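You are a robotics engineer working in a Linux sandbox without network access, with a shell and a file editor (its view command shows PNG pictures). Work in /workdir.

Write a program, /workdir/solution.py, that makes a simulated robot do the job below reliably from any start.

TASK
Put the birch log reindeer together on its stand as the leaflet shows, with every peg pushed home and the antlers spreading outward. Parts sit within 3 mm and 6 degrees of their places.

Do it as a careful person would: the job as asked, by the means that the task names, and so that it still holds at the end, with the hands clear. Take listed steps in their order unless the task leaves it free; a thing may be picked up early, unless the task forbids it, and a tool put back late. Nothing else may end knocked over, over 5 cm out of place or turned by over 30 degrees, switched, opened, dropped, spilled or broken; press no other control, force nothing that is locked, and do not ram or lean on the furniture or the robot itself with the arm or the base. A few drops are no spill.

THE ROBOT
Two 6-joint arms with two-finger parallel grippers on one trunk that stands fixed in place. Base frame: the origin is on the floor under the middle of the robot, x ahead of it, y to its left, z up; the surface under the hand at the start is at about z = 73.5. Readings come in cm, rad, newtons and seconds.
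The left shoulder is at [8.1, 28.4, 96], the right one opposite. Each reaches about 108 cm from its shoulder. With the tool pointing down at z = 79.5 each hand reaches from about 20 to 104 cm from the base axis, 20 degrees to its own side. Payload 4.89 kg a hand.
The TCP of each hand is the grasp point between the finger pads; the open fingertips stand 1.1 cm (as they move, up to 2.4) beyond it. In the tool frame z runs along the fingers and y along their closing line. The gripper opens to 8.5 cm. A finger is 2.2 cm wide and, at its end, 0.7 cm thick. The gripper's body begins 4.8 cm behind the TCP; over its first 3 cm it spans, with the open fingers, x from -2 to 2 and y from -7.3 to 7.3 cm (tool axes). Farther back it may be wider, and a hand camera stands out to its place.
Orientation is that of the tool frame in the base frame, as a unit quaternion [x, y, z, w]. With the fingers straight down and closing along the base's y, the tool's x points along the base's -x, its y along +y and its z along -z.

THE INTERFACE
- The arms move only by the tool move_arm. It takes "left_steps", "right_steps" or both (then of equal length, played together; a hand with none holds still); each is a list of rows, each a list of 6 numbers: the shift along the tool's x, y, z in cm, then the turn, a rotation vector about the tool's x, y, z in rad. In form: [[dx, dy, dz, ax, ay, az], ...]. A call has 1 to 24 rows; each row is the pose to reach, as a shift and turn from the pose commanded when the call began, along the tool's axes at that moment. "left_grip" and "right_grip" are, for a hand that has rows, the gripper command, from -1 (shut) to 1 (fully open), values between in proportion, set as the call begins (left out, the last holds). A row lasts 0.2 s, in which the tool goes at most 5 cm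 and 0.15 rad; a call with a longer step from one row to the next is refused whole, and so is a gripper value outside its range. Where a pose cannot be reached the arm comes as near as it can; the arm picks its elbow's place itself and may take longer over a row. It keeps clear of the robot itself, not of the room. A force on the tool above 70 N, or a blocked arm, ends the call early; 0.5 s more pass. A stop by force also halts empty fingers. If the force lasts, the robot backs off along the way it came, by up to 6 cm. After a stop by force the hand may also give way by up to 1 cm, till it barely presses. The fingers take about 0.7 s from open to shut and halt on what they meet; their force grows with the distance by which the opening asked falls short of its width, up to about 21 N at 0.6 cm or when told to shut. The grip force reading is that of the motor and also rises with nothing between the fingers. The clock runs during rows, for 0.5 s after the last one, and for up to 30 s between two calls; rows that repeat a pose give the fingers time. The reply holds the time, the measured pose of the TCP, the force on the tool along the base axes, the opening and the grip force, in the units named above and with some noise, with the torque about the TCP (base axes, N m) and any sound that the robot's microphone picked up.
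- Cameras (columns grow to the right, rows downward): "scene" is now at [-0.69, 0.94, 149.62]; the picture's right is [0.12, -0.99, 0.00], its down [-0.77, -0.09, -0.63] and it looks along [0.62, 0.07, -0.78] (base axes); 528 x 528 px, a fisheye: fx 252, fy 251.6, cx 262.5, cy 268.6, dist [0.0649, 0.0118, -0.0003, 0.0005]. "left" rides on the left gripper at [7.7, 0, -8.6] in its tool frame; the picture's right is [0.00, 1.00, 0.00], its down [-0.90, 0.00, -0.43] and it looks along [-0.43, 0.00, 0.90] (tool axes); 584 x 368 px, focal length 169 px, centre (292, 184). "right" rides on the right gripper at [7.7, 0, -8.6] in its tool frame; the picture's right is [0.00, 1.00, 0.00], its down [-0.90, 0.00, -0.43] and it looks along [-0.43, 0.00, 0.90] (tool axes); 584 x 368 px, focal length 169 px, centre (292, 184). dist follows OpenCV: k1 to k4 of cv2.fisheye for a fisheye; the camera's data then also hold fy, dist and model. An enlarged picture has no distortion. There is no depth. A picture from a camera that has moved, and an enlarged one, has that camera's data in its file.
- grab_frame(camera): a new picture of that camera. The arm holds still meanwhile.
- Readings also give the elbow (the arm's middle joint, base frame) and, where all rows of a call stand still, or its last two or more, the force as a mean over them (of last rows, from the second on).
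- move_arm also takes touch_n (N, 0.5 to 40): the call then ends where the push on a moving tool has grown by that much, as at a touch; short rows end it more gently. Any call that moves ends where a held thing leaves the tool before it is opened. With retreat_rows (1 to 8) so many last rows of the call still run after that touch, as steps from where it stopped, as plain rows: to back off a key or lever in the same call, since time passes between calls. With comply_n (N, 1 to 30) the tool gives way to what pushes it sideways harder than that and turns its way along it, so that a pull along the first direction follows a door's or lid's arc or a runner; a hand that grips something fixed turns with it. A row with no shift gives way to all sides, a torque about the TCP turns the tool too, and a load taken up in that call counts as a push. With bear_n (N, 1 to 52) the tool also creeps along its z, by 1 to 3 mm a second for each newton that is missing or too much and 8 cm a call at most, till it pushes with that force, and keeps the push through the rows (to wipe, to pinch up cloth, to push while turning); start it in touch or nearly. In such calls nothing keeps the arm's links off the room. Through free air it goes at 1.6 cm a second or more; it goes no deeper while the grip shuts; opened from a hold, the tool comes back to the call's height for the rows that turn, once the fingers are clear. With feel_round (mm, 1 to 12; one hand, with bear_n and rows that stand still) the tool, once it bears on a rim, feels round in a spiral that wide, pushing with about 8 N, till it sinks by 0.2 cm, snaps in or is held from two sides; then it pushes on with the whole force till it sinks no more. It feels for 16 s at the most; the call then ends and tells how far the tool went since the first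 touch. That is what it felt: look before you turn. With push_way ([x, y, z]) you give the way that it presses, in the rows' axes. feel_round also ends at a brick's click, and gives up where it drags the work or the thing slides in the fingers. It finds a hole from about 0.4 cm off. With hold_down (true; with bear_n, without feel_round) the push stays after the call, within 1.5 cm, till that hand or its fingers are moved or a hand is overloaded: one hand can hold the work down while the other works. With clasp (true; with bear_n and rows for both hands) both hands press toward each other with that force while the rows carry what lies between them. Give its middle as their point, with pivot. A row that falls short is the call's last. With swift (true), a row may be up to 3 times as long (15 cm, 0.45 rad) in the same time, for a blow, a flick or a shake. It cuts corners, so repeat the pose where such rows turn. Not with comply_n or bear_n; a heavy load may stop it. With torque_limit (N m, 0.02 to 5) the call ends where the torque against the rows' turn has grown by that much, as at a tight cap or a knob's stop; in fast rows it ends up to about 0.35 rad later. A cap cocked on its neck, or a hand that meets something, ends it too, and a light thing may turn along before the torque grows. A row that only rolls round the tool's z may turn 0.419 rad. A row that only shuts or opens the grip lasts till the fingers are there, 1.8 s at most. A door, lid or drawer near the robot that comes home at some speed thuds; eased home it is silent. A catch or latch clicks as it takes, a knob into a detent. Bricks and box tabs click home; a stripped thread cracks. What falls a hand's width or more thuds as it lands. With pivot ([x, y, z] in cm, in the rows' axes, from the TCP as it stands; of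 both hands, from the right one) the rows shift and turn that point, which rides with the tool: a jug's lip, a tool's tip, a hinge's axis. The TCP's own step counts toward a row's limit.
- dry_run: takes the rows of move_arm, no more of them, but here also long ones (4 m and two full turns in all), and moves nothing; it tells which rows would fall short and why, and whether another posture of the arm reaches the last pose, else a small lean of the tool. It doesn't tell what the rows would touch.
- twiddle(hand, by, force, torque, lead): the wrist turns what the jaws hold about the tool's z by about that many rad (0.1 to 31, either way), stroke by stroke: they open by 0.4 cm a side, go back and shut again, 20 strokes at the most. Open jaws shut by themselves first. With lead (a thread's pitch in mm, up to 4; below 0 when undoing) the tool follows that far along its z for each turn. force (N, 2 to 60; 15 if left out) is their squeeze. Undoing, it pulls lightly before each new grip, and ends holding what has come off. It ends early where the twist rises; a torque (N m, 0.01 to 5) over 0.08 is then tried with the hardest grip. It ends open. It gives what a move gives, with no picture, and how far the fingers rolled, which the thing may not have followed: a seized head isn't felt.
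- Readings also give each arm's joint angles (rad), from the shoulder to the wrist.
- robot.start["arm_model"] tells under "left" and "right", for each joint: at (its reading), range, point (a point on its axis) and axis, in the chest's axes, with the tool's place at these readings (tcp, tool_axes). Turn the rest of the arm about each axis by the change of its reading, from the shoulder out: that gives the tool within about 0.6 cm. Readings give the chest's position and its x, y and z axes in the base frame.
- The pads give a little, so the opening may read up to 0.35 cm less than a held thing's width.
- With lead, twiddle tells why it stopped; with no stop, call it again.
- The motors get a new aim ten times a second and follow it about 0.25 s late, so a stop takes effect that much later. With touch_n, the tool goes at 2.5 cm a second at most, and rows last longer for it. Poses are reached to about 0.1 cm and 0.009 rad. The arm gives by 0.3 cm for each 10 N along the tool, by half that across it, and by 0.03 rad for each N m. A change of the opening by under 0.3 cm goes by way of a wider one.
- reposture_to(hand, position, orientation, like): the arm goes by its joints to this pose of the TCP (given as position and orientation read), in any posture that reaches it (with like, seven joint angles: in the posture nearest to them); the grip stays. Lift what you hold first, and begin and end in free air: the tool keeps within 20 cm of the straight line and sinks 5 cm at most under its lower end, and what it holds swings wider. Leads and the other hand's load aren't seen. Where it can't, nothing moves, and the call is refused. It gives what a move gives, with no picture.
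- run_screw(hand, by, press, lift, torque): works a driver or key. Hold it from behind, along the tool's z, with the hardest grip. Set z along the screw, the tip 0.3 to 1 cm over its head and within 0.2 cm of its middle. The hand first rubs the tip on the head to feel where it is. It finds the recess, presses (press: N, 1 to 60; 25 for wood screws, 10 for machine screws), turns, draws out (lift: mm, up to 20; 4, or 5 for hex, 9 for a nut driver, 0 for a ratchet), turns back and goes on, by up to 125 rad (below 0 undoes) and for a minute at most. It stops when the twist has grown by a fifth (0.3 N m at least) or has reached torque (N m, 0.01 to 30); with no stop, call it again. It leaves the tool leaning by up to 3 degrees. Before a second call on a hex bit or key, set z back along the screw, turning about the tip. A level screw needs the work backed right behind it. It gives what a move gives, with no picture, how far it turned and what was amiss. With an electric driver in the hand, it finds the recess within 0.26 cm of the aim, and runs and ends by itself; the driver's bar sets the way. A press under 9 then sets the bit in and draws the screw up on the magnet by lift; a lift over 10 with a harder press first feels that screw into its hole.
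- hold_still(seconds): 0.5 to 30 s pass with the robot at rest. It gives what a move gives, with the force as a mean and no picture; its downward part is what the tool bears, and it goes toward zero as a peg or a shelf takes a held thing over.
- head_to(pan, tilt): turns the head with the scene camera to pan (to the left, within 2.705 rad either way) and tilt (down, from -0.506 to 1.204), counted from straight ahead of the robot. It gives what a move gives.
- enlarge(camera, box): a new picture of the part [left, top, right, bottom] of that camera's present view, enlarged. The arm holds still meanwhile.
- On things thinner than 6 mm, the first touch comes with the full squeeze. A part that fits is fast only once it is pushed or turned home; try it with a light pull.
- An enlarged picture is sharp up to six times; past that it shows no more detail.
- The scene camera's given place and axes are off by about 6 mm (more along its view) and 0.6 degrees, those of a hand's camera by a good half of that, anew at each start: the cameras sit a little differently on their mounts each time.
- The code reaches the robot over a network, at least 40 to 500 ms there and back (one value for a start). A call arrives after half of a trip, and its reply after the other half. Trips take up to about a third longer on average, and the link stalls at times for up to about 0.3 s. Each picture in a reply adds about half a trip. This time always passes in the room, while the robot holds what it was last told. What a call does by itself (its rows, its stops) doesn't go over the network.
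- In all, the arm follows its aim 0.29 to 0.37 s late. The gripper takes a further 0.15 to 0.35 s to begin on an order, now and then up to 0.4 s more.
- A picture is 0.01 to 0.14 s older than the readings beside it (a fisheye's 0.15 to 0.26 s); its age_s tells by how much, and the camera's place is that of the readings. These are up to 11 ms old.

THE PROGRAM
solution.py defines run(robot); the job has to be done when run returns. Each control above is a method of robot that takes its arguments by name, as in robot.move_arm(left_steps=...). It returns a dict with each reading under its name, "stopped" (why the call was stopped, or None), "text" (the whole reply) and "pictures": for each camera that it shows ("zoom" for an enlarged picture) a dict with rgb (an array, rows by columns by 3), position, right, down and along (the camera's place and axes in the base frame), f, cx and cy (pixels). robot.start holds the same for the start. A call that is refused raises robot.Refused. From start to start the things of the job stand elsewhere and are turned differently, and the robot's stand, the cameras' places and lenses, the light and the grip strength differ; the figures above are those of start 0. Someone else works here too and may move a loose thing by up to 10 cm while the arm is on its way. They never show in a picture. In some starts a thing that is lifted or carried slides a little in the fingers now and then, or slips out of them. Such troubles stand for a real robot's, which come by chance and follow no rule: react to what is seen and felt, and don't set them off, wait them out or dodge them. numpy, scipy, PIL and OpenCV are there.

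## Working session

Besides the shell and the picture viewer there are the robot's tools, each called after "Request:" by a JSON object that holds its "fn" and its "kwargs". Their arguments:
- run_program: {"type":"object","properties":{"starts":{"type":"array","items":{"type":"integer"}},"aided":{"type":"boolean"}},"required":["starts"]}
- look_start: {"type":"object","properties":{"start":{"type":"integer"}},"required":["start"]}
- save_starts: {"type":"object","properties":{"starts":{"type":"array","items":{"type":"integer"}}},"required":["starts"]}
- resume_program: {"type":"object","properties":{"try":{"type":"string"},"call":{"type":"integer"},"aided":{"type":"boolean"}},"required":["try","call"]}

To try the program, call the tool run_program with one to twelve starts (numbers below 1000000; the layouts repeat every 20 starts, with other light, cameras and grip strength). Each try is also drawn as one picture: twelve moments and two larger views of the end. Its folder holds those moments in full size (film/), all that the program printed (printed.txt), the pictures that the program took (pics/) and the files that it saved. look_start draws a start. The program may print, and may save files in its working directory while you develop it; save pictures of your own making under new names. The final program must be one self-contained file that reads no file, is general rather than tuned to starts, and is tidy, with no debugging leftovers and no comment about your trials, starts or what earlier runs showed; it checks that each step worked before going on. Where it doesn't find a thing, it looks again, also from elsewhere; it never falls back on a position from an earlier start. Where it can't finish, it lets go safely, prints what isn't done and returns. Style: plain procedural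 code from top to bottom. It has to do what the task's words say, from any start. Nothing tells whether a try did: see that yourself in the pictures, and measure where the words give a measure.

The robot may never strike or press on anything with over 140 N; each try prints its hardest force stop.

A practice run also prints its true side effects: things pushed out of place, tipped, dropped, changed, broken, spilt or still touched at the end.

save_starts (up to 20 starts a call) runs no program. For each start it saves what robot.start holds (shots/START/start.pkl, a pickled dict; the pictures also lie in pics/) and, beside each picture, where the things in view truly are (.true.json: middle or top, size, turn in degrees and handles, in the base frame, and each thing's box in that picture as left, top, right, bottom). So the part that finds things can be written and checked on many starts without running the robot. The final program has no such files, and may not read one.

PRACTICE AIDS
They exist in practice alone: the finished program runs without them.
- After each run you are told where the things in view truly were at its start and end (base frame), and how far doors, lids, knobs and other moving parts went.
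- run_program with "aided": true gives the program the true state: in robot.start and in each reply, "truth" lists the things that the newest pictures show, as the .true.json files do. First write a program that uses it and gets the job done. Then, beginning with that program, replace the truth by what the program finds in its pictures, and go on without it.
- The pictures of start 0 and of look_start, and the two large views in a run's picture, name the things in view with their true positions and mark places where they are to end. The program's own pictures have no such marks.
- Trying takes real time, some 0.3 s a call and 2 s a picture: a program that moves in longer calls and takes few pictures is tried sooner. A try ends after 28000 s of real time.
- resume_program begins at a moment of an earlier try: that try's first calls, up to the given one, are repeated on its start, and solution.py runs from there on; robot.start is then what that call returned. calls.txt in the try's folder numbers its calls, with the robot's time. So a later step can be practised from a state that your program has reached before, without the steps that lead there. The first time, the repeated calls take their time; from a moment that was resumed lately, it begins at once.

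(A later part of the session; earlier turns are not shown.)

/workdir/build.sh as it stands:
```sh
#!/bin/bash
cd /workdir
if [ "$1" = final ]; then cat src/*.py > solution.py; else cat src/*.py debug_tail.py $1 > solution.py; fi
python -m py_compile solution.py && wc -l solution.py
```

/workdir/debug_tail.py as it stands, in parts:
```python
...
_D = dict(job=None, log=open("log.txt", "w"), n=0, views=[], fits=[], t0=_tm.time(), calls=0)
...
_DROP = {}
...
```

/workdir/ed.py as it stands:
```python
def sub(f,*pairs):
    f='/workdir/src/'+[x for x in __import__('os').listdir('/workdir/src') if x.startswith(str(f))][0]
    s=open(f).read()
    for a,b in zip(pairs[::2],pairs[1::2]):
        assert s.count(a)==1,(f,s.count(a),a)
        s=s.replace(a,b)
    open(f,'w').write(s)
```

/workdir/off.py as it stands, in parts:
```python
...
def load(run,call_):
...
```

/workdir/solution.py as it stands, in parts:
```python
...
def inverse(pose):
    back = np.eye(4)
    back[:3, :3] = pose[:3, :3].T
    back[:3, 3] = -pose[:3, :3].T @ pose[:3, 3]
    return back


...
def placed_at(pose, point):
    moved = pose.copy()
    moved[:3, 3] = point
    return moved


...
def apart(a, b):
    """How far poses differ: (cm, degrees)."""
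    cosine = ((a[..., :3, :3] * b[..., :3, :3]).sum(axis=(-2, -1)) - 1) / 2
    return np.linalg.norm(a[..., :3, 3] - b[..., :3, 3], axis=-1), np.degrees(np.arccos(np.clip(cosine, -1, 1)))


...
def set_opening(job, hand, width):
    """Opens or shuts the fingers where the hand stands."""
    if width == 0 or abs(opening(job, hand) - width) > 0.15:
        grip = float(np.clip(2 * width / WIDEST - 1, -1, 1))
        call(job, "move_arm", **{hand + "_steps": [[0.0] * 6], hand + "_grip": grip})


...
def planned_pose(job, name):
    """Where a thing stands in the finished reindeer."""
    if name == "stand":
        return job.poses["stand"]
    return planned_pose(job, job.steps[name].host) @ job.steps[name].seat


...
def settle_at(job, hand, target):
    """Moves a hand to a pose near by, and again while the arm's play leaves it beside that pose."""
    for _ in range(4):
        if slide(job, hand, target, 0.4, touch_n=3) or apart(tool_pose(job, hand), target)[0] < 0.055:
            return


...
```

View /workdir/pics/a.png

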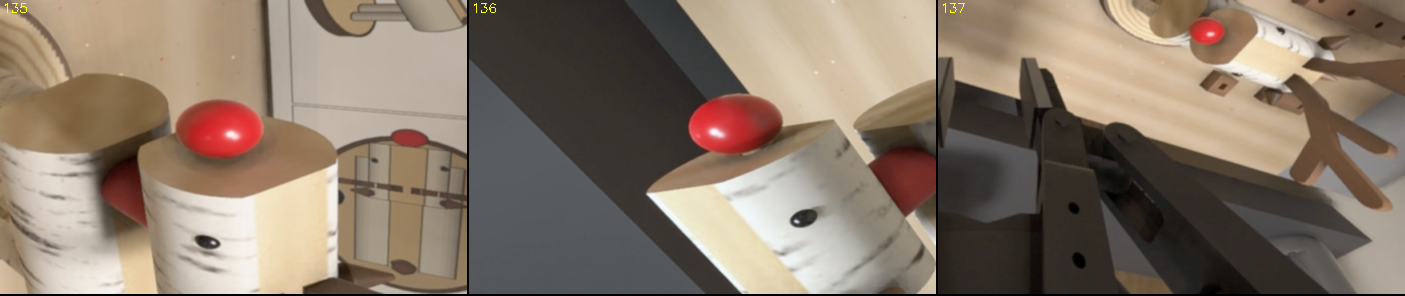

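```bash
cd /workdir && cat > t44.py <<'EOF'
import sys,glob,re
import numpy as np
np.set_printoptions(precision=2,suppress=True,linewidth=200)
rows=[]
for pat in sys.argv[1:]:
  for f in sorted(glob.glob(f'runs/{pat}*/log.txt')):
    out=[];on=False
    for l in open(f):
        w=l.split()
        if len(w)>4 and w[3]=='push_home' and w[4]=='stand': on=True;S=[];n=0;last=None
        if not on: continue
        if re.search(r'fit\d+ stand',l):
            p=np.array(l.split('[')[2].split(']')[0].split(),float); S.append(p[:2]); sc=l.split(']')[1].split()[0]
        if re.search(r'fit\d+ (leg|body)',l): last=np.array(l.split('[')[2].split(']')[0].split(),float)
        if "6.0}" in l: n+=1
        if len(w)>3 and (w[3]=='let_go' or '!!' in l):
            on=False
            if S:
                t=np.array([42.55+5*round((S[0][0]-42.55)/5),5*round(S[0][1]/5)])
                out.append('%5.2f %5.2f %s n%d |'%(*(S[-1]-t),sc,n)); rows.append([*(S[-1]-t),n])
    print(f.split('/')[1][2:],*out)
r=np.array(rows); print(r[:,:2].mean(0),r[:,:2].std(0))
for k in (1,2,3): m=r[:,2]==k if k<3 else r[:,2]>=3; print(k,m.sum(),np.linalg.norm(r[m,:2],axis=1).mean())
EOF
python t44.py 034 035
```

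```text
4_start107  0.01  0.00 0.64 n3 | -0.03 -0.04 0.67 n4 | -0.02 -0.04 0.64 n2 | -0.03 -0.06 0.68 n3 | -0.07 -0.07 0.72 n1 |
4_start109 -0.03 -0.03 0.62 n1 | -0.04  0.01 0.67 n2 | -0.03 -0.02 0.61 n3 | -0.03 -0.01 0.67 n4 |  0.00 -0.02 0.80 n1 |
4_start110 -0.01 -0.04 0.65 n3 | -0.03  0.02 0.70 n1 | -0.01  0.07 0.60 n2 |  0.01  0.08 0.67 n5 | -0.11  0.10 0.70 n1 |
4_start111 -0.03  0.02 0.69 n1 | -0.03  0.00 0.74 n2 | -0.03 -0.04 0.70 n1 | -0.05 -0.02 0.73 n7 | -0.08 -0.04 0.75 n1 |
4_start113  0.01 -0.02 0.62 n1 |  0.00 -0.02 0.65 n1 |  0.01  0.00 0.59 n1 |  0.00 -0.01 0.68 n2 | -0.02  0.00 0.77 n1 |
4_start114  0.00 -0.00 0.61 n1 | -0.02  0.01 0.68 n4 |  0.05 -0.02 0.60 n1 | -0.02 -0.03 0.63 n1 | -0.02 -0.01 0.79 n1 |
4_start115 -0.01  0.00 0.65 n2 | -0.04  0.01 0.67 n2 | -0.04  0.00 0.63 n1 | -0.07  0.04 0.69 n1 | -0.09  0.02 0.69 n1 |
4_start116  0.03 -0.01 0.57 n1 |  0.01  0.00 0.67 n3 |  0.03  0.00 0.63 n1 |  0.01 -0.01 0.68 n1 |  0.00  0.01 0.71 n1 |
4_start117  0.00  0.00 0.62 n2 |  0.00 -0.01 0.68 n2 |  0.01  0.01 0.60 n1 |  0.00  0.00 0.66 n1 | -0.02  0.01 0.74 n1 |
4_start118 -0.02 -0.04 0.64 n2 | -0.02 -0.01 0.67 n1 | -0.01 -0.02 0.62 n1 | -0.02 -0.04 0.62 n5 | -0.01 -0.07 0.72 n1 |
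4_start119  0.00 -0.01 0.66 n2 | -0.01  0.01 0.69 n3 | -0.02  0.02 0.68 n2 | -0.03  0.02 0.72 n1 | -0.02 -0.01 0.68 n1 |
4_start120 -0.02  0.00 0.68 n2 | -0.02 -0.01 0.73 n1 | -0.01 -0.02 0.66 n1 |  0.00 -0.01 0.70 n2 | -0.05  0.00 0.66 n1 |
5_start121  0.00  0.00 0.63 n1 | -0.02 -0.00 0.67 n1 | -0.02 -0.02 0.60 n1 | -0.01 -0.02 0.61 n2 | -0.05  0.03 0.73 n1 |
5_start122  0.01 -0.01 0.56 n1 |  0.00  0.01 0.62 n2 |  0.02  0.03 0.61 n1 | -0.01  0.01 0.61 n9 |  0.00 -0.03 0.77 n1 |
5_start123 -0.01  0.01 0.65 n1 | -0.03  0.01 0.70 n2 | -0.01  0.02 0.64 n3 | -0.02  0.01 0.69 n2 | -0.02  0.01 0.74 n1 |
5_start124  0.01 -0.03 0.63 n1 |  0.00 -0.03 0.71 n1 | -0.01 -0.03 0.64 n1 | -0.01  0.00 0.70 n1 |  0.03 -0.04 0.78 n1 |
5_start125  0.00 -0.01 0.68 n1 | -0.03 -0.01 0.74 n3 | -0.02  0.00 0.69 n1 | -0.02  0.00 0.66 n1 | -0.01 -0.01 0.79 n1 |
5_start126 -0.01  0.00 0.59 n1 | -0.01 -0.01 0.67 n2 | -0.02  0.01 0.61 n1 | -0.02  0.01 0.69 n2 |  0.01  0.01 0.77 n1 |
5_start127  0.03  0.00 0.62 n1 | -0.01  0.01 0.62 n2 | -0.01  0.00 0.65 n2 | -0.01 -0.01 0.66 n1 |  0.00  0.00 0.75 n1 |
5_start128 -0.02  0.01 0.66 n2 |  0.00  0.03 0.69 n2 | -0.01  0.01 0.63 n2 | -0.01  0.02 0.68 n1 | -0.01 -0.02 0.76 n1 |
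5_start129 -0.01 -0.01 0.67 n1 | -0.04 -0.06 0.63 n1 | -0.05 -0.06 0.57 n1 | -0.03 -0.06 0.59 n1 | -0.07 -0.07 0.72 n1 |
5_start130 -0.02 -0.02 0.65 n1 | -0.04 -0.03 0.66 n2 | -0.02 -0.04 0.64 n2 | -0.03 -0.02 0.62 n4 | -0.02 -0.07 0.74 n1 |
5_start131 -0.02  0.00 0.62 n1 | -0.02  0.01 0.65 n1 | -0.01 -0.01 0.65 n1 | -0.01  0.00 0.69 n1 |  0.02 -0.04 0.79 n1 |
5_start132 -0.02  0.00 0.68 n1 | -0.04  0.02 0.66 n2 | -0.01 -0.01 0.65 n4 | -0.02  0.00 0.71 n1 | -0.01 -0.07 0.73 n1 |
[-0.02 -0.01] [0.02 0.03]
1 75 0.03385894361716534
2 28 0.025851228666116822
3 17 0.03411841328348825
```

```bash
cd /workdir && for r in 035_start122 034_start111; do a=$(grep -m1 "pick leg 4" runs/$r/log.txt | awk '{print substr($3,2)}'); ./fl $r $((a+8)) $((a+80)) | sed '/sits leg/q' | sed "s/ w 1.*STOP/ STOP/; s/ the force.*//; s/{'touch_n': 6.0}//" | cut -c1-120; done
```

```text
#217 move right 4 {'touch_n': 10} [54.53 -37.45 86.98 -0.46 -0.11 -0.23] w 1.62 
#217 push_home stand
#219 move right 17 {} [46.76 -8.65 85.55 0 -0.23 -0.23] w 1.62 
#219 watch left
#221 move left 12 {} [51.71 10.62 84.2 0 0.35 -20.04] w 8.52 
#224 fit61 leg [57, 58] 0.66 [46.86 -8.72 79.38 -0.18 -0.8 -89.75] d [-0.08 -0.06 0.11 0.63 -0.3 -0.39]
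#224 fit62 stand [57, 58] 0.64 [47.54 -4.96 76.4 0 0 -89.97] d [-0.03 0.01 0 0 0 -0.]
#229 move right 16  [46.38 -9.01 83.47 0.46 0.34 -0.23] STOP 9
#232 fit63 leg [59, 60] 0.65 [46.35 -8.97 77.33 0.1 0.07 -89.83] d [0.01 0.03 -0.01 -0.23 0.09 0.1]
#234 move right 16  [46.43 -8.9 83.51 0.34 0.34 1.49] STOP 8
#237 fit64 leg [61, 62] 0.64 [46.43 -8.88 77.35 -0.38 0.55 -88.17] d [0.04 0.01 -0.01 -0.08 0.5 0.01]
#240 move right 16  [46.47 -9.07 83.52 0.23 -0.34 -2.29] STOP 8
#243 fit65 leg [63, 64] 0.64 [46.42 -9.06 77.33 -0.22 0.17 -91.98] d [-0.01 0.01 0.05 -0.06 0.26 0.01]
#248 move right 17  [46.33 -9.04 83.45 0.23 -0.8 -0.23] STOP 9
#251 fit66 leg [65, 66] 0.64 [46.44 -9.05 77.25 0.21 0.27 -89.79] d [0.01 0.01 0.01 -0.11 0.29 -0.09]
#256 move right 16  [46.29 -8.87 83.55 -0.23 -0.92 1.95] STOP 8
#259 fit67 leg [67, 68] 0.65 [46.41 -8.9 77.38 0.18 -0.65 -87.91] d [-0.02 -0.01 -0.04 -0.01 -0.56 0.27]
#261 move right 17  [46.29 -8.94 83.58 0.46 -0.11 -2.06] STOP 7
#264 fit68 leg [69, 70] 0.65 [46.3 -8.88 77.41 -0.17 0.8 -91.71] d [0.03 0 0 -0.02 0.4 -0.16]
#269 move right 16  [46.11 -8.96 83.6 0.46 -0.92 -0.34] STOP 8
#272 fit69 leg [71, 72] 0.66 [46.25 -8.95 77.4 -0.69 0.84 -89.6] d [0.07 0.01 0.01 -0.2 1.17 -0.46]
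#273 move right 5 {} [46.09 -8.97 84.99 0 -0.92 -0.46] w 1.62 
#276 fit70 leg [73, 74] 0.67 [46.14 -8.98 78.83 -0.41 0.43 -89.04] d [-0.01 0 -0.02 0.04 -0.43 -0.57]
#276 fit71 stand [73, 74] 0.61 [47.54 -4.99 76.4 0 0 -89.97] d [0 -0.03 0 0 0 -0.]
#281 move right 17  [46.29 -8.89 83.53 -0.11 -1.72 -1.37] STOP 8
#284 fit72 leg [75, 76] 0.65 [46.41 -8.91 77.33 -0.3 0.08 -89.78] d [0.01 0 0.03 0.07 0.44 -0.26]
#288 move right 16  [46.32 -8.97 82.49 -0.11 -1.95 0.57] w 1.62 
#212 move right 4 {'touch_n': 10} [54.48 -37.47 86.85 -0.46 -0.23 -0.23] w 1.59 
#212 push_home stand
#214 move right 17 {} [46.35 -8.91 85.58 0.23 -0.11 0.23] w 1.59 
#214 watch left
#216 move left 12 {} [51.09 10.57 84.58 -0.12 0.35 -19.92] w 8.54 
#219 fit54 leg [54, 55] 0.70 [46.32 -8.86 79.47 0.41 0.31 -89.22] d [0.03 0.04 0.04 -0.22 0.01 -0.65]
#219 fit55 stand [54, 55] 0.73 [47.5 -5.02 76.39 0 0 -90.07] d [-0.02 0.02 0 0 0 0.]
#224 move right 16  [46.41 -8.96 83.47 -0.34 0.34 -0.23] STOP 7
#227 fit56 leg [56, 57] 0.70 [46.34 -8.96 77.37 -0.68 0.19 -89.23] d [-0.01 -0.01 0.01 0.18 0.06 -0.49]
#232 move right 16  [46.37 -8.98 83.43 -0.34 -0.11 0.69] STOP 8
#235 fit57 leg [58, 59] 0.69 [46.34 -8.99 77.33 -0.07 0.2 -88.06] d [0 -0.01 0.01 0.1 0.11 -0.23]
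#240 move right 17  [46.41 -9.03 83.48 0.11 0 -3.67] STOP 9
#243 fit58 leg [60, 61] 0.69 [46.38 -8.99 77.33 -0.23 0.47 -91.93] d [0.01 0 0.03 -0.06 0.27 -0.36]
#248 move right 16  [46.4 -9.11 83.51 -0.23 -0.57 -1.72] STOP 6
#251 fit59 leg [62, 63] 0.68 [46.37 -9.15 77.5 0.42 -0.69 -89.54] d [0.02 0 -0.09 0.08 -0.57 -0.54]
#254 move right 17  [46.46 -9.01 83.48 0.23 0.23 -0.46] STOP 7
#257 fit60 leg [64, 65] 0.68 [46.37 -8.95 77.37 -0.25 0.66 -87.38] d [0 0 0.06 -0.02 0.44 -0.84]
#259 move right 17  [46.33 -8.89 83.59 0.34 -0.46 -5.04] STOP 7
#262 fit61 leg [66, 67] 0.68 [46.33 -8.84 77.47 0.35 0.16 -91.45] d [-0.02 0 0 -0.03 -0.14 -0.62]
#267 move right 16  [46.33 -9.02 82.49 -0.34 -0.34 -4.01] w 1.59 
#270 fit62 leg [68, 69] 0.74 [46.32 -9.01 76.4 -0.06 -0.41 -90.33] d [0.01 0 -0.03 0.06 -0.12 -0.06]
#270 let_go
#271 move right 1 {'right_grip': -0.24705882352941178} [46.33 -9.01 82.49 -0.23 -0.34 -4.13] w 3.15 
#272 move right 9 {'touch_n': 5} [46.29 -9.05 87.8 -0.23 -0.34 -4.13] w 3.15 
#275 fit63 leg [70, 71] 0.75 [46.34 -9.02 76.41 0.18 -0.24 -90.15] d [-0.01 0 0.02 -0.04 -0.27 -0.09]
#275 sits leg 4 True [0 -0.01 0.02 0.27 -0.04 -0.09] plan [0 -0.01 0.02 0.27 -0.04 -0.09]
```

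Request:
{"fn": "look_start", "kwargs": {"start": 9}}

```text
t: 0.0
left_position: [63.39, 18.77, 100.7]
left_orientation: [0.0, 1.0, 0.0, 0.0]
left_force: [0.1, 0.2, 0.5]
left_torque: [0.0, 0.0, 0.0]
left_gripper_width: 8.52
left_finger_force: 0.1
left_joint angles: [0.166, 0.311, 0.0, 1.56, 1.871, 1.571, 0.166]
left_elbow: [18.73, 39.51, 136.54]
right_position: [68.11, -39.69, 102.58]
right_orientation: [0.0, 1.0, -0.001, 0.0]
right_force: [0.0, 0.0, -0.1]
right_torque: [-0.01, -0.01, 0.01]
right_gripper_width: 8.52
right_finger_force: 0.0
right_joint angles: [-0.18, 0.304, 0.0, 1.518, 1.822, 1.573, -0.18]
right_elbow: [18.48, -43.62, 136.35]
chest position: [-0.02, 0.01, 95.99]
chest axes: [[1.0, -0.0002, 0.0], [0.0002, 1.0, 0.0], [0.0, 0.0, 1.0]]
head pan, tilt: [0.133, 0.96]
pictures: runs/036_start9/pics/000_scene.png, runs/036_start9/pics/000_right.png, runs/036_start9/pics/000_left.png
```

```bash
cd /workdir && cat res.sh res2.sh; ls runs/034_start109; python - <<'EOF'
import json
for t in json.load(open('/workdir/shots/9/pics/000_scene.true.json'))[:20] if isinstance(json.load(open('/workdir/shots/9/pics/000_scene.true.json')),list) else [json.load(open('/workdir/shots/9/pics/000_scene.true.json'))]: print(str(t)[:330])
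EOF
```

```text
#!/bin/bash
cd /workdir
python -c "
import base64;print('_CALL=$2\n_STATE=',base64.b64encode(open('runs/$1/state_$2.pkl','rb').read()))" > /tmp/state.py
./build.sh /tmp/state.py
#!/bin/bash
# res2.sh RUN STATECALL CALL "python patch on st, V"
cd /workdir
python - <<PY > /tmp/state.py
import base64,pickle
st=pickle.load(open('runs/$1/state_$2.pkl','rb')); V=pickle.load(open('runs/$1/dbg.pkl','rb'))['views']
$4
print('_CALL=$3\n_STATE=',base64.b64encode(pickle.dumps(st)))
print('''$5''')
PY
./build.sh /tmp/state.py
calls.txt
dbg.pkl
film
film.png
log.txt
pics
printed.txt
solution.py
state_115.pkl
state_162.pkl
state_215.pkl
state_268.pkl
state_303.pkl
state_339.pkl
state_390.pkl
state_425.pkl
state_460.pkl
state_539.pkl
state_80.pkl
{'time_s': 0.0, 'things': [{'name': 'birch leg', 'centre': [49.5, -17.5, 79.0], 'size': [1.6, 1.6, 8.2], 'yaw': -90.0, 'tilt': 0, 'foot_top_z': [74.9, 83.1], 'box': [331, 265, 339, 279]}, {'name': 'birch leg', 'centre': [49.5, -22.5, 79.0], 'size': [1.6, 1.6, 8.2], 'yaw': -90.0, 'tilt': 0, 'foot_top_z': [74.9, 83.1], 'box': [344
```

View /workdir/runs/036_start9/pics/000_scene.png

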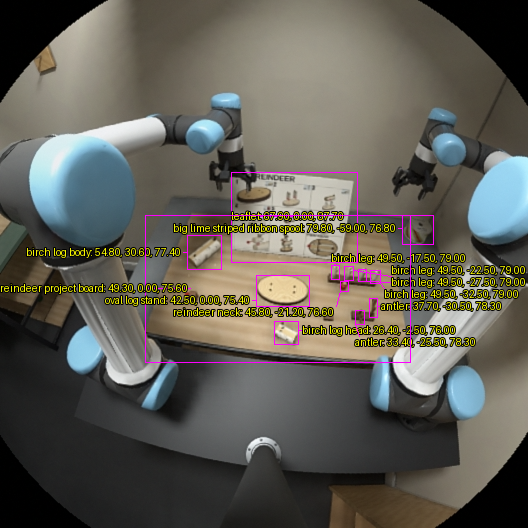

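```bash
cd /workdir && cat > e1.py <<'EOF'
from ed import sub
sub(70,'''    """Shuts the fingers once on the head if it has turned within the play of its pegs."""
    square = placed_at(planned_pose(job, "head"), job.poses["head"][:3, 3])
    if apart(job.poses["head"], square)[1] < 3:
        return
''','''    """Shuts the fingers once on the head if the play of the pegs has let it turn or point to one side."""
    square = planned_pose(job, "head")
    if apart(job.poses["head"], square)[1] < 3 and abs((inverse(square) @ job.poses["nose"])[1, 3]) < 0.2:
        return
''')
EOF
python e1.py && ./res.sh 034_start109 539 && cat >> solution.py <<'EOF'
def assemble(job, _a=assemble):
    job.shaken = True
    _a(job)
EOF
```

```text
2032 solution.py
```

Request:
{"fn": "resume_program", "kwargs": {"try": "034_start109", "call": 539, "aided": false}}

```text
start 109: the program ran to its end; ended at 762 s after 59 calls; force stops 0; side effects: none; picture: runs/037_start109/film.png
truly, at the start (base frame, cm): birch leg middle [49.5, -17.5, 79.0], turned -90.0 degrees; birch leg middle [49.5, -22.5, 79.0], turned -90.0 degrees; birch leg middle [49.5, -27.5, 79.0], turned -90.0 degrees; birch leg middle [49.5, -32.5, 79.0], turned -90.0 degrees; birch log body middle [54.8, 30.6, 77.4], turned -33.0 degrees; reindeer neck middle [45.8, -21.2, 76.6], turned 88.0 degrees; birch log head middle [26.4, -2.5, 76.0], turned 67.0 degrees; antler middle [33.4, -25.5, 78.3], turned 90.0 degrees; antler middle [37.7, -30.5, 78.3], turned -90.0 degrees; leaflet middle [67.9, 0.0, 87.7], turned -90.0 degrees; reindeer project board middle [49.3, 0.0, 75.6], turned -90.0 degrees; oval log stand middle [42.5, 0.0, 75.4], turned -90.0 degrees; big lime striped ribbon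 spool middle [79.8, -59.0, 76.8], turned -90.0 degrees
truly, at the end (base frame, cm): birch leg middle [43.7, 4.0, 79.4], turned -91.0 degrees; birch leg middle [43.7, -4.0, 79.4], turned -89.0 degrees; birch leg middle [41.4, 4.0, 79.4], turned -96.0 degrees; birch leg middle [41.4, -4.0, 79.4], turned -91.0 degrees; birch log body middle [42.6, -0.3, 85.4], turned -91.0 degrees; reindeer neck middle [42.7, 4.3, 87.8], turned 90.0 degrees; birch log head middle [42.7, 4.9, 90.6], turned -90.0 degrees; antler middle [39.8, 3.2, 94.8], turned 90.0 degrees; antler middle [45.5, 3.4, 94.8], turned -90.0 degrees
The reindeer is complete.
```

```bash
cd /workdir && r=$(ls runs | tail -1); ./fl $r 0 9999 | grep "sits\|square\|plan\|grip\|STOP\|!!" | cut -c1-150
```

```text
#547 sits nose True [-0.04 -0.02 0 0 0 0.] plan [-0.04 0.2 0 0 0 0.]
#555 sits second antler True [0.02 0 0 1.58 4.31 -0.2] plan [-0.05 0.05 -0.02 1.58 4.31 -0.2]
#562 sits first antler True [0.02 0 0.01 0.09 4.45 -2.05] plan [0.09 -0.11 0 0.09 4.45 -2.05]
#562 square_head
#565 move left 1 {'left_grip': 0.45882352941176485} [37.36 25.48 102.28 0.49 -0.16 -159.96] w 6.2 
#567 plan head left w4.00 open 6.2 lean 15 15 cost 2.2
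#569 move left 1 {'left_grip': -1.0} [42.67 5.66 91.38 -11.87 -11.87 -89.59] w 3.93 
#570 move left 1 {'left_grip': 0.45882352941176485} [42.67 5.66 91.38 -11.74 -11.74 -89.6] w 6.15 
#578 sits nose True [-0.05 -0.04 0.12 0 0 0.] plan [-0.05 0.09 0.18 0 0 0.]
#586 sits second antler True [0.03 0 0.01 0.64 4.36 0.92] plan [-0.13 0 0.02 0.64 4.36 0.92]
#593 sits first antler True [0.01 0 0.02 -2.13 4.54 -0.01] plan [0.15 -0.02 0.03 -2.13 4.54 -0.01]
#593 square_head
```

```bash
cd /workdir && cat > e1.py <<'EOF'
from ed import sub
sub(70,'''touch_n=3):
        set_opening(job, plan.hand, 0)
''','''touch_n=3):
        settle_at(job, plan.hand, square @ plan.grasp)
        set_opening(job, plan.hand, 0)
''')
EOF
python e1.py && ./res.sh 034_start109 539 && cat >> solution.py <<'EOF'
def assemble(job, _a=assemble):
    job.shaken = True
    _a(job)
EOF
cat t14.py
```

```text
2033 solution.py
import pickle,glob,sys,numpy as np
np.set_printoptions(precision=2,suppress=True,linewidth=200)
for r in sys.argv[1:]:
    D=pickle.load(open('runs/'+r+'/dbg.pkl','rb'))
    out=[];prev=None
    for v in D['views']:
        T={t['name'].split()[-1]:t for t in v['truth'] or []}
        if 'head' in T and T['head']['centre'][2]>89 and T['head']['centre'][2]<91.2:
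            h=T['head']; n=T.get('nose'); na=sum(t['name']=='antler' and t['centre'][2]>94 and t['centre'][2]<95.1 for t in v['truth'])
            s=f"{h['centre']} y{h['yaw']:.0f} t{h['tilt']} a{na}"+(f" N{n['centre']} t{n['tilt']}" if n and n['centre'][2]>89 else '')
            if s!=prev and v['cam']=='right': out.append(f"v{v['id']} "+s); prev=s
    print(r);print('\n'.join(out))
```

Request:
{"fn": "resume_program", "kwargs": {"try": "034_start109", "call": 539, "aided": true}}

```text
start 109: the program ran to its end; ended at 765 s after 63 calls; force stops 0; side effects: none; picture: runs/038_start109/film.png
truly, at the start (base frame, cm): birch leg middle [49.5, -17.5, 79.0], turned -90.0 degrees; birch leg middle [49.5, -22.5, 79.0], turned -90.0 degrees; birch leg middle [49.5, -27.5, 79.0], turned -90.0 degrees; birch leg middle [49.5, -32.5, 79.0], turned -90.0 degrees; birch log body middle [54.8, 30.6, 77.4], turned -33.0 degrees; reindeer neck middle [45.8, -21.2, 76.6], turned 88.0 degrees; birch log head middle [26.4, -2.5, 76.0], turned 67.0 degrees; antler middle [33.4, -25.5, 78.3], turned 90.0 degrees; antler middle [37.7, -30.5, 78.3], turned -90.0 degrees; leaflet middle [67.9, 0.0, 87.7], turned -90.0 degrees; reindeer project board middle [49.3, 0.0, 75.6], turned -90.0 degrees; oval log stand middle [42.5, 0.0, 75.4], turned -90.0 degrees; big lime striped ribbon spool middle [79.8, -59.0, 76.8], turned -90.0 degrees
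truly, at the end (base frame, cm): birch leg middle [43.7, 4.0, 79.4], turned -91.0 degrees; birch leg middle [43.7, -4.0, 79.4], turned -89.0 degrees; birch leg middle [41.4, 4.0, 79.4], turned -96.0 degrees; birch leg middle [41.4, -4.0, 79.4], turned -92.0 degrees; birch log body middle [42.6, -0.3, 85.4], turned -91.0 degrees; reindeer neck middle [42.6, 4.3, 87.8], turned 90.0 degrees; birch log head middle [42.6, 4.8, 90.6], turned -91.0 degrees; antler middle [39.8, 3.2, 94.8], turned 89.0 degrees; antler middle [45.5, 3.2, 94.8], turned -91.0 degrees; reindeer nose middle [42.7, 8.0, 90.3], turned 16.0 degrees
The reindeer is complete.
```

```bash
cd /workdir && r=$(ls runs | tail -1); ./fl $r 0 9999 | grep "sits\|square\|plan\|grip\|STOP\|!!" | cut -c1-150; python - <<EOF
import pickle
for v in pickle.load(open('/workdir/runs/$r/dbg.pkl','rb'))['views'][::2]:
    print(v['id'],[(t['name'].split()[-1],t['centre'],t['yaw'],t['tilt']) for t in v['truth'] or [] if t['name'].split()[-1] in ('head','nose','antler')])
EOF
```

```text
#547 sits nose True [-0.05 -0.02 0 0 0 0.] plan [-0.07 0.21 0 0 0 0.]
#555 sits second antler True [0.03 0 0 0.71 4.32 -1.21] plan [-0.07 0.05 0 0.71 4.32 -1.21]
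#562 sits first antler True [0.01 0 0.02 -0.02 4.47 -2.31] plan [0.1 -0.09 0.02 -0.02 4.47 -2.31]
#562 square_head
#565 move left 1 {'left_grip': 0.45882352941176485} [37.41 25.47 102.28 -0.32 0 -159.96] w 6.2 
#567 plan head left w4.00 open 6.2 lean 15 15 cost 2.2
#573 move left 1 {'left_grip': -1.0} [42.61 5.49 91.45 -11.36 -12. -89.61] w 3.99 
#574 move left 1 {'left_grip': 0.45882352941176485} [42.6 5.49 91.45 -11.36 -12. -89.61] w 6.18 
#582 sits nose True [-0.01 0 0.09 0 0 -0.] plan [-0.05 0.08 0.13 0 0 -0.]
#590 sits second antler True [0.01 0 0.01 0.87 4.39 -0.37] plan [-0.03 0 -0.03 0.87 4.39 -0.37]
#597 sits first antler True [0.03 0 0 -1.03 4.32 -0.76] plan [0.07 -0.03 -0.02 -1.03 4.32 -0.76]
#597 square_head
0 [('head', [42.7, 4.8, 90.6], -92.0, 0), ('antler', [39.8, 3.3, 94.8], 88.0, 4), ('antler', [45.5, 3.1, 94.8], -92.0, 4), ('nose', [42.8, 8.0, 90.3], 43.0, 93)]
2 [('head', [42.7, 4.8, 90.6], -92.0, 0), ('antler', [39.8, 3.3, 94.8], 88.0, 4), ('antler', [45.5, 3.1, 94.8], -92.0, 4), ('nose', [42.8, 8.0, 90.3], 43.0, 93)]
4 [('head', [42.7, 4.8, 90.6], -92.0, 0), ('antler', [39.8, 3.3, 94.8], 88.0, 4), ('antler', [45.5, 3.1, 94.8], -92.0, 4), ('nose', [42.8, 8.0, 90.3], 43.0, 93)]
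6 [('head', [42.6, 4.8, 90.6], -91.0, 0), ('antler', [39.8, 3.2, 94.8], 89.0, 4), ('antler', [45.5, 3.2, 94.8], -91.0, 4), ('nose', [42.7, 8.0, 90.3], 16.0, 94)]
8 [('head', [42.6, 4.8, 90.6], -91.0, 0), ('antler', [39.8, 3.2, 94.8], 89.0, 4), ('antler', [45.5, 3.2, 94.8], -91.0, 4), ('nose', [42.7, 8.0, 90.3], 16.0, 94)]
10 [('head', [42.6, 4.8, 90.6], -91.0, 0), ('antler', [39.8, 3.2, 94.8], 89.0, 4), ('antler', [45.5, 3.2, 94.8], -91.0, 4), ('nose', [42.7, 8.0, 90.3], 16.0, 94)]
```

```bash
cd /workdir && cat > e1.py <<'EOF'
from ed import sub
sub(70,'''        set_opening(job, plan.hand, 0)
''','''        set_opening(job, plan.hand, plan.width - 0.2)
''','Shuts the fingers once on the head','Closes the fingers gently on the head')
EOF
python e1.py && ./res.sh 034_start109 539 && cat >> solution.py <<'EOF'
def assemble(job, _a=assemble):
    job.shaken = True
    _a(job)
EOF
for r in 034_start110 034_start118 034_start120 035_start125 035_start128 035_start130; do echo $r; grep -B3 "left the fingers" runs/$r/log.txt | grep " move " | sed 's/  */ /g; s/ F \[[^]]*\]//; s/: the held.*one//' | cut -c1-150; sed -n '/left the fingers/,$p' runs/$r/log.txt | grep -m1 -B1 " depth " | head -1 | sed 's/  */ /g' | cut -c1-100; done
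```

```text
2033 solution.py
034_start110
 577.3 693 #462 move right 4 {'touch_n': 10} [ 34.23 -15.43 84.46 0.46 -2.64 0.34] w 0.58 
 579.6 698 #464 move right 19 {} [ 34.36 -15.37 98.91 0.69 -2.86 0.23] w 0.01 STOP stopped in row 7 (right hand) 
 599.3 738 #480 fit130 antler [127, 128] 0.70 [ 32.99 -15.5 75.22 -76.19 0.05 162.93] d [-0. -0. -0.
034_start118
 242.6 288 #175 move right 4 {'touch_n': 10} [ 54.47 -32.41 86.82 0.23 0. 0.23] w 1.64 
 245.2 291 #177 move right 18 {} [ 53.72 -29.61 95.81 0.34 0.11 0.11] w 0.0 STOP stopped in row 7 (right hand) 
034_start120
 641.6 632 #397 move right 4 {'touch_n': 10} [ 34.22 -15.52 84.31 0.11 -2.52 0. ] w 0.58 
 644.7 636 #399 move right 19 {} [ 34.13 -15.43 101.64 0.23 -2.75 0. ] w 0.0 STOP stopped in row 8 (right hand) 
 681.7 688 #419 fit115 antler [109, 110] 0.68 [ 34.92 -14.93 76.58 156.13 -2.57 88.32] d [-0. -0. -0
035_start125
 386.0 398 #294 move right 4 {'touch_n': 10} [ 43.95 -8.37 80.92 -0.11 0. -13.78] w 2.26 
 389.8 401 #296 move right 14 {} [ 47.27 8.31 97.17 -0.34 0. -14.7 ] w 0.0 STOP stopped in row 14 (right hand) ['heard: thud']
 410.2 429 #312 fit84 neck [82, 83] 0.72 [44.42 -6.09 75.44 -0.15 -0.05 -2.66] d [-0. -0. 0. -0. 0.0
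035_start128
 469.7 450 #330 move left 4 {'touch_n': 10} [ 29.4 7.18 79.35 -0. -0.33 165.07] w 3.95 
 473.7 454 #332 move left 20 {} [ 30.56 7.34 94.77 -0.31 -0.15 -147.84] w 0.0 STOP stopped in row 14 (left hand) ['heard: thud']
 495.2 476 #346 fit89 head [88, 89] 0.72 [29.95 7.04 74.4 0.09 0.19 1.97] d [-0. 0. -0. 0. 0.01 -0. 
035_start130
 311.3 340 #286 move left 4 {'touch_n': 10} [ 48.61 41.66 78.99 1.16 -0.58 -27.18] w 5.38 
 314.1 342 #288 move left 18 {} [46.46 31.17 87.81 0.12 -0.58 17.83] w 0.02 STOP stopped in row 11 (left hand) ['heard: thud']
 328.3 367 #305 fit82 body [82, 83] 0.76 [ 48.6 41.18 74.38 0.04 -0.66 166.37] d [-0. -0. -0. -0. 0.
```

Request:
{"fn": "resume_program", "kwargs": {"try": "034_start109", "call": 539, "aided": true}}

```text
start 109: the program ran to its end; ended at 763 s after 61 calls; force stops 0; side effects: none; picture: runs/039_start109/film.png
truly, at the start (base frame, cm): birch leg middle [49.5, -17.5, 79.0], turned -90.0 degrees; birch leg middle [49.5, -22.5, 79.0], turned -90.0 degrees; birch leg middle [49.5, -27.5, 79.0], turned -90.0 degrees; birch leg middle [49.5, -32.5, 79.0], turned -90.0 degrees; birch log body middle [54.8, 30.6, 77.4], turned -33.0 degrees; reindeer neck middle [45.8, -21.2, 76.6], turned 88.0 degrees; birch log head middle [26.4, -2.5, 76.0], turned 67.0 degrees; antler middle [33.4, -25.5, 78.3], turned 90.0 degrees; antler middle [37.7, -30.5, 78.3], turned -90.0 degrees; leaflet middle [67.9, 0.0, 87.7], turned -90.0 degrees; reindeer project board middle [49.3, 0.0, 75.6], turned -90.0 degrees; oval log stand middle [42.5, 0.0, 75.4], turned -90.0 degrees; big lime striped ribbon spool middle [79.8, -59.0, 76.8], turned -90.0 degrees
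truly, at the end (base frame, cm): birch leg middle [43.7, 4.0, 79.4], turned -91.0 degrees; birch leg middle [43.7, -4.0, 79.4], turned -89.0 degrees; birch leg middle [41.4, 4.0, 79.4], turned -96.0 degrees; birch leg middle [41.4, -4.0, 79.4], turned -92.0 degrees; birch log body middle [42.6, -0.3, 85.4], turned -91.0 degrees; reindeer neck middle [42.6, 4.3, 87.8], turned 90.0 degrees; birch log head middle [42.6, 4.8, 90.6], turned -90.0 degrees; antler middle [39.7, 3.2, 94.8], turned 90.0 degrees; antler middle [45.4, 3.2, 94.8], turned -90.0 degrees; reindeer nose middle [42.6, 8.0, 90.3], turned 16.0 degrees
The reindeer is complete.
```

```bash
cd /workdir && r=$(ls runs | tail -1); ./fl $r 0 9999 | grep "sits\|square\|plan\|grip\|STOP\|!!" | cut -c1-150; cat drop.py
```

```text
#547 sits nose True [-0.05 -0.02 0 0 0 0.] plan [-0.06 0.21 0.01 0 0 0.]
#555 sits second antler True [0.02 0 0 1.12 4.33 -0.67] plan [-0.06 0.05 0 1.12 4.33 -0.67]
#562 sits first antler True [0.01 0 0.02 -0.04 4.48 -2.31] plan [0.09 -0.09 0.02 -0.04 4.48 -2.31]
#562 square_head
#565 move left 1 {'left_grip': 0.45882352941176485} [37.46 25.43 102.33 -0.32 0 -159.96] w 6.2 
#567 plan head left w4.00 open 6.2 lean 15 15 cost 2.2
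#571 move left 1 {'left_grip': -0.10588235294117654} [42.54 5.46 91.41 -11.73 -11.61 -89.29] w 3.98 
#572 move left 1 {'left_grip': 0.45882352941176485} [42.54 5.46 91.41 -11.73 -11.61 -89.29] w 6.24 
#580 sits nose True [-0.05 0.02 0.02 0 0 0.] plan [-0.04 0.09 0.03 0 0 0.]
#588 sits second antler True [0.02 0 0 1.05 4.32 1.06] plan [-0.02 0.07 0 1.05 4.32 1.06]
#595 sits first antler True [0.01 0 0.03 -0.29 4.44 -0.5] plan [0.05 -0.06 0.04 -0.29 4.44 -0.5]
#595 square_head
_DROP.update(leg=0.12, body=0.3, neck=0.4, head=0.3, antler=0.45, nose=0.5)
_D["cap"] = 3600
def _rng(job): return _D.setdefault("rng", np.random.default_rng(int(abs(job.robot.start["left_position"][0] * 1e3 + job.robot.start["right_position"][1] * 1e5))))
def _misplace(r, job):
    if _rng(job).random() < 0.25:
        d = _rng(job).uniform(2, 7) * ring(1)[_rng(job).integers(32)]
        job.poses["stand"] = shift(*d) @ job.poses["stand"] @ turn(z=_rng(job).uniform(-8, 8)); _log("!! STAND MISPLACED", d)
_wrap("survey", after=_misplace)
def _twist(r, job, name):
    if len(job.mounted) == 10 and not _D.get("twisted") and _rng(job).random() < 0.7:
        _D["twisted"] = 1; keep = planned_pose; a = _rng(job).choice([-5, 5]); _log("!! TWIST", a)
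        def once(job, n):
            globals()["planned_pose"] = keep
            return turn(z=a) @ keep(job, n)
        globals()["planned_pose"] = once
        square_head(job)
        globals()["planned_pose"] = keep
_wrap("tick_off", after=_twist)
```

```bash
cd /workdir && cp -r src src_039 && cat > drop2.py <<'EOF'
_DROP.update(leg=0.15, body=0.4, neck=0.5, head=0.5, antler=0.5, nose=0.5)
_D["cap"] = 3600
_D["early"] = 1
EOF
./build.sh drop2.py
```

```text
2034 solution.py
```

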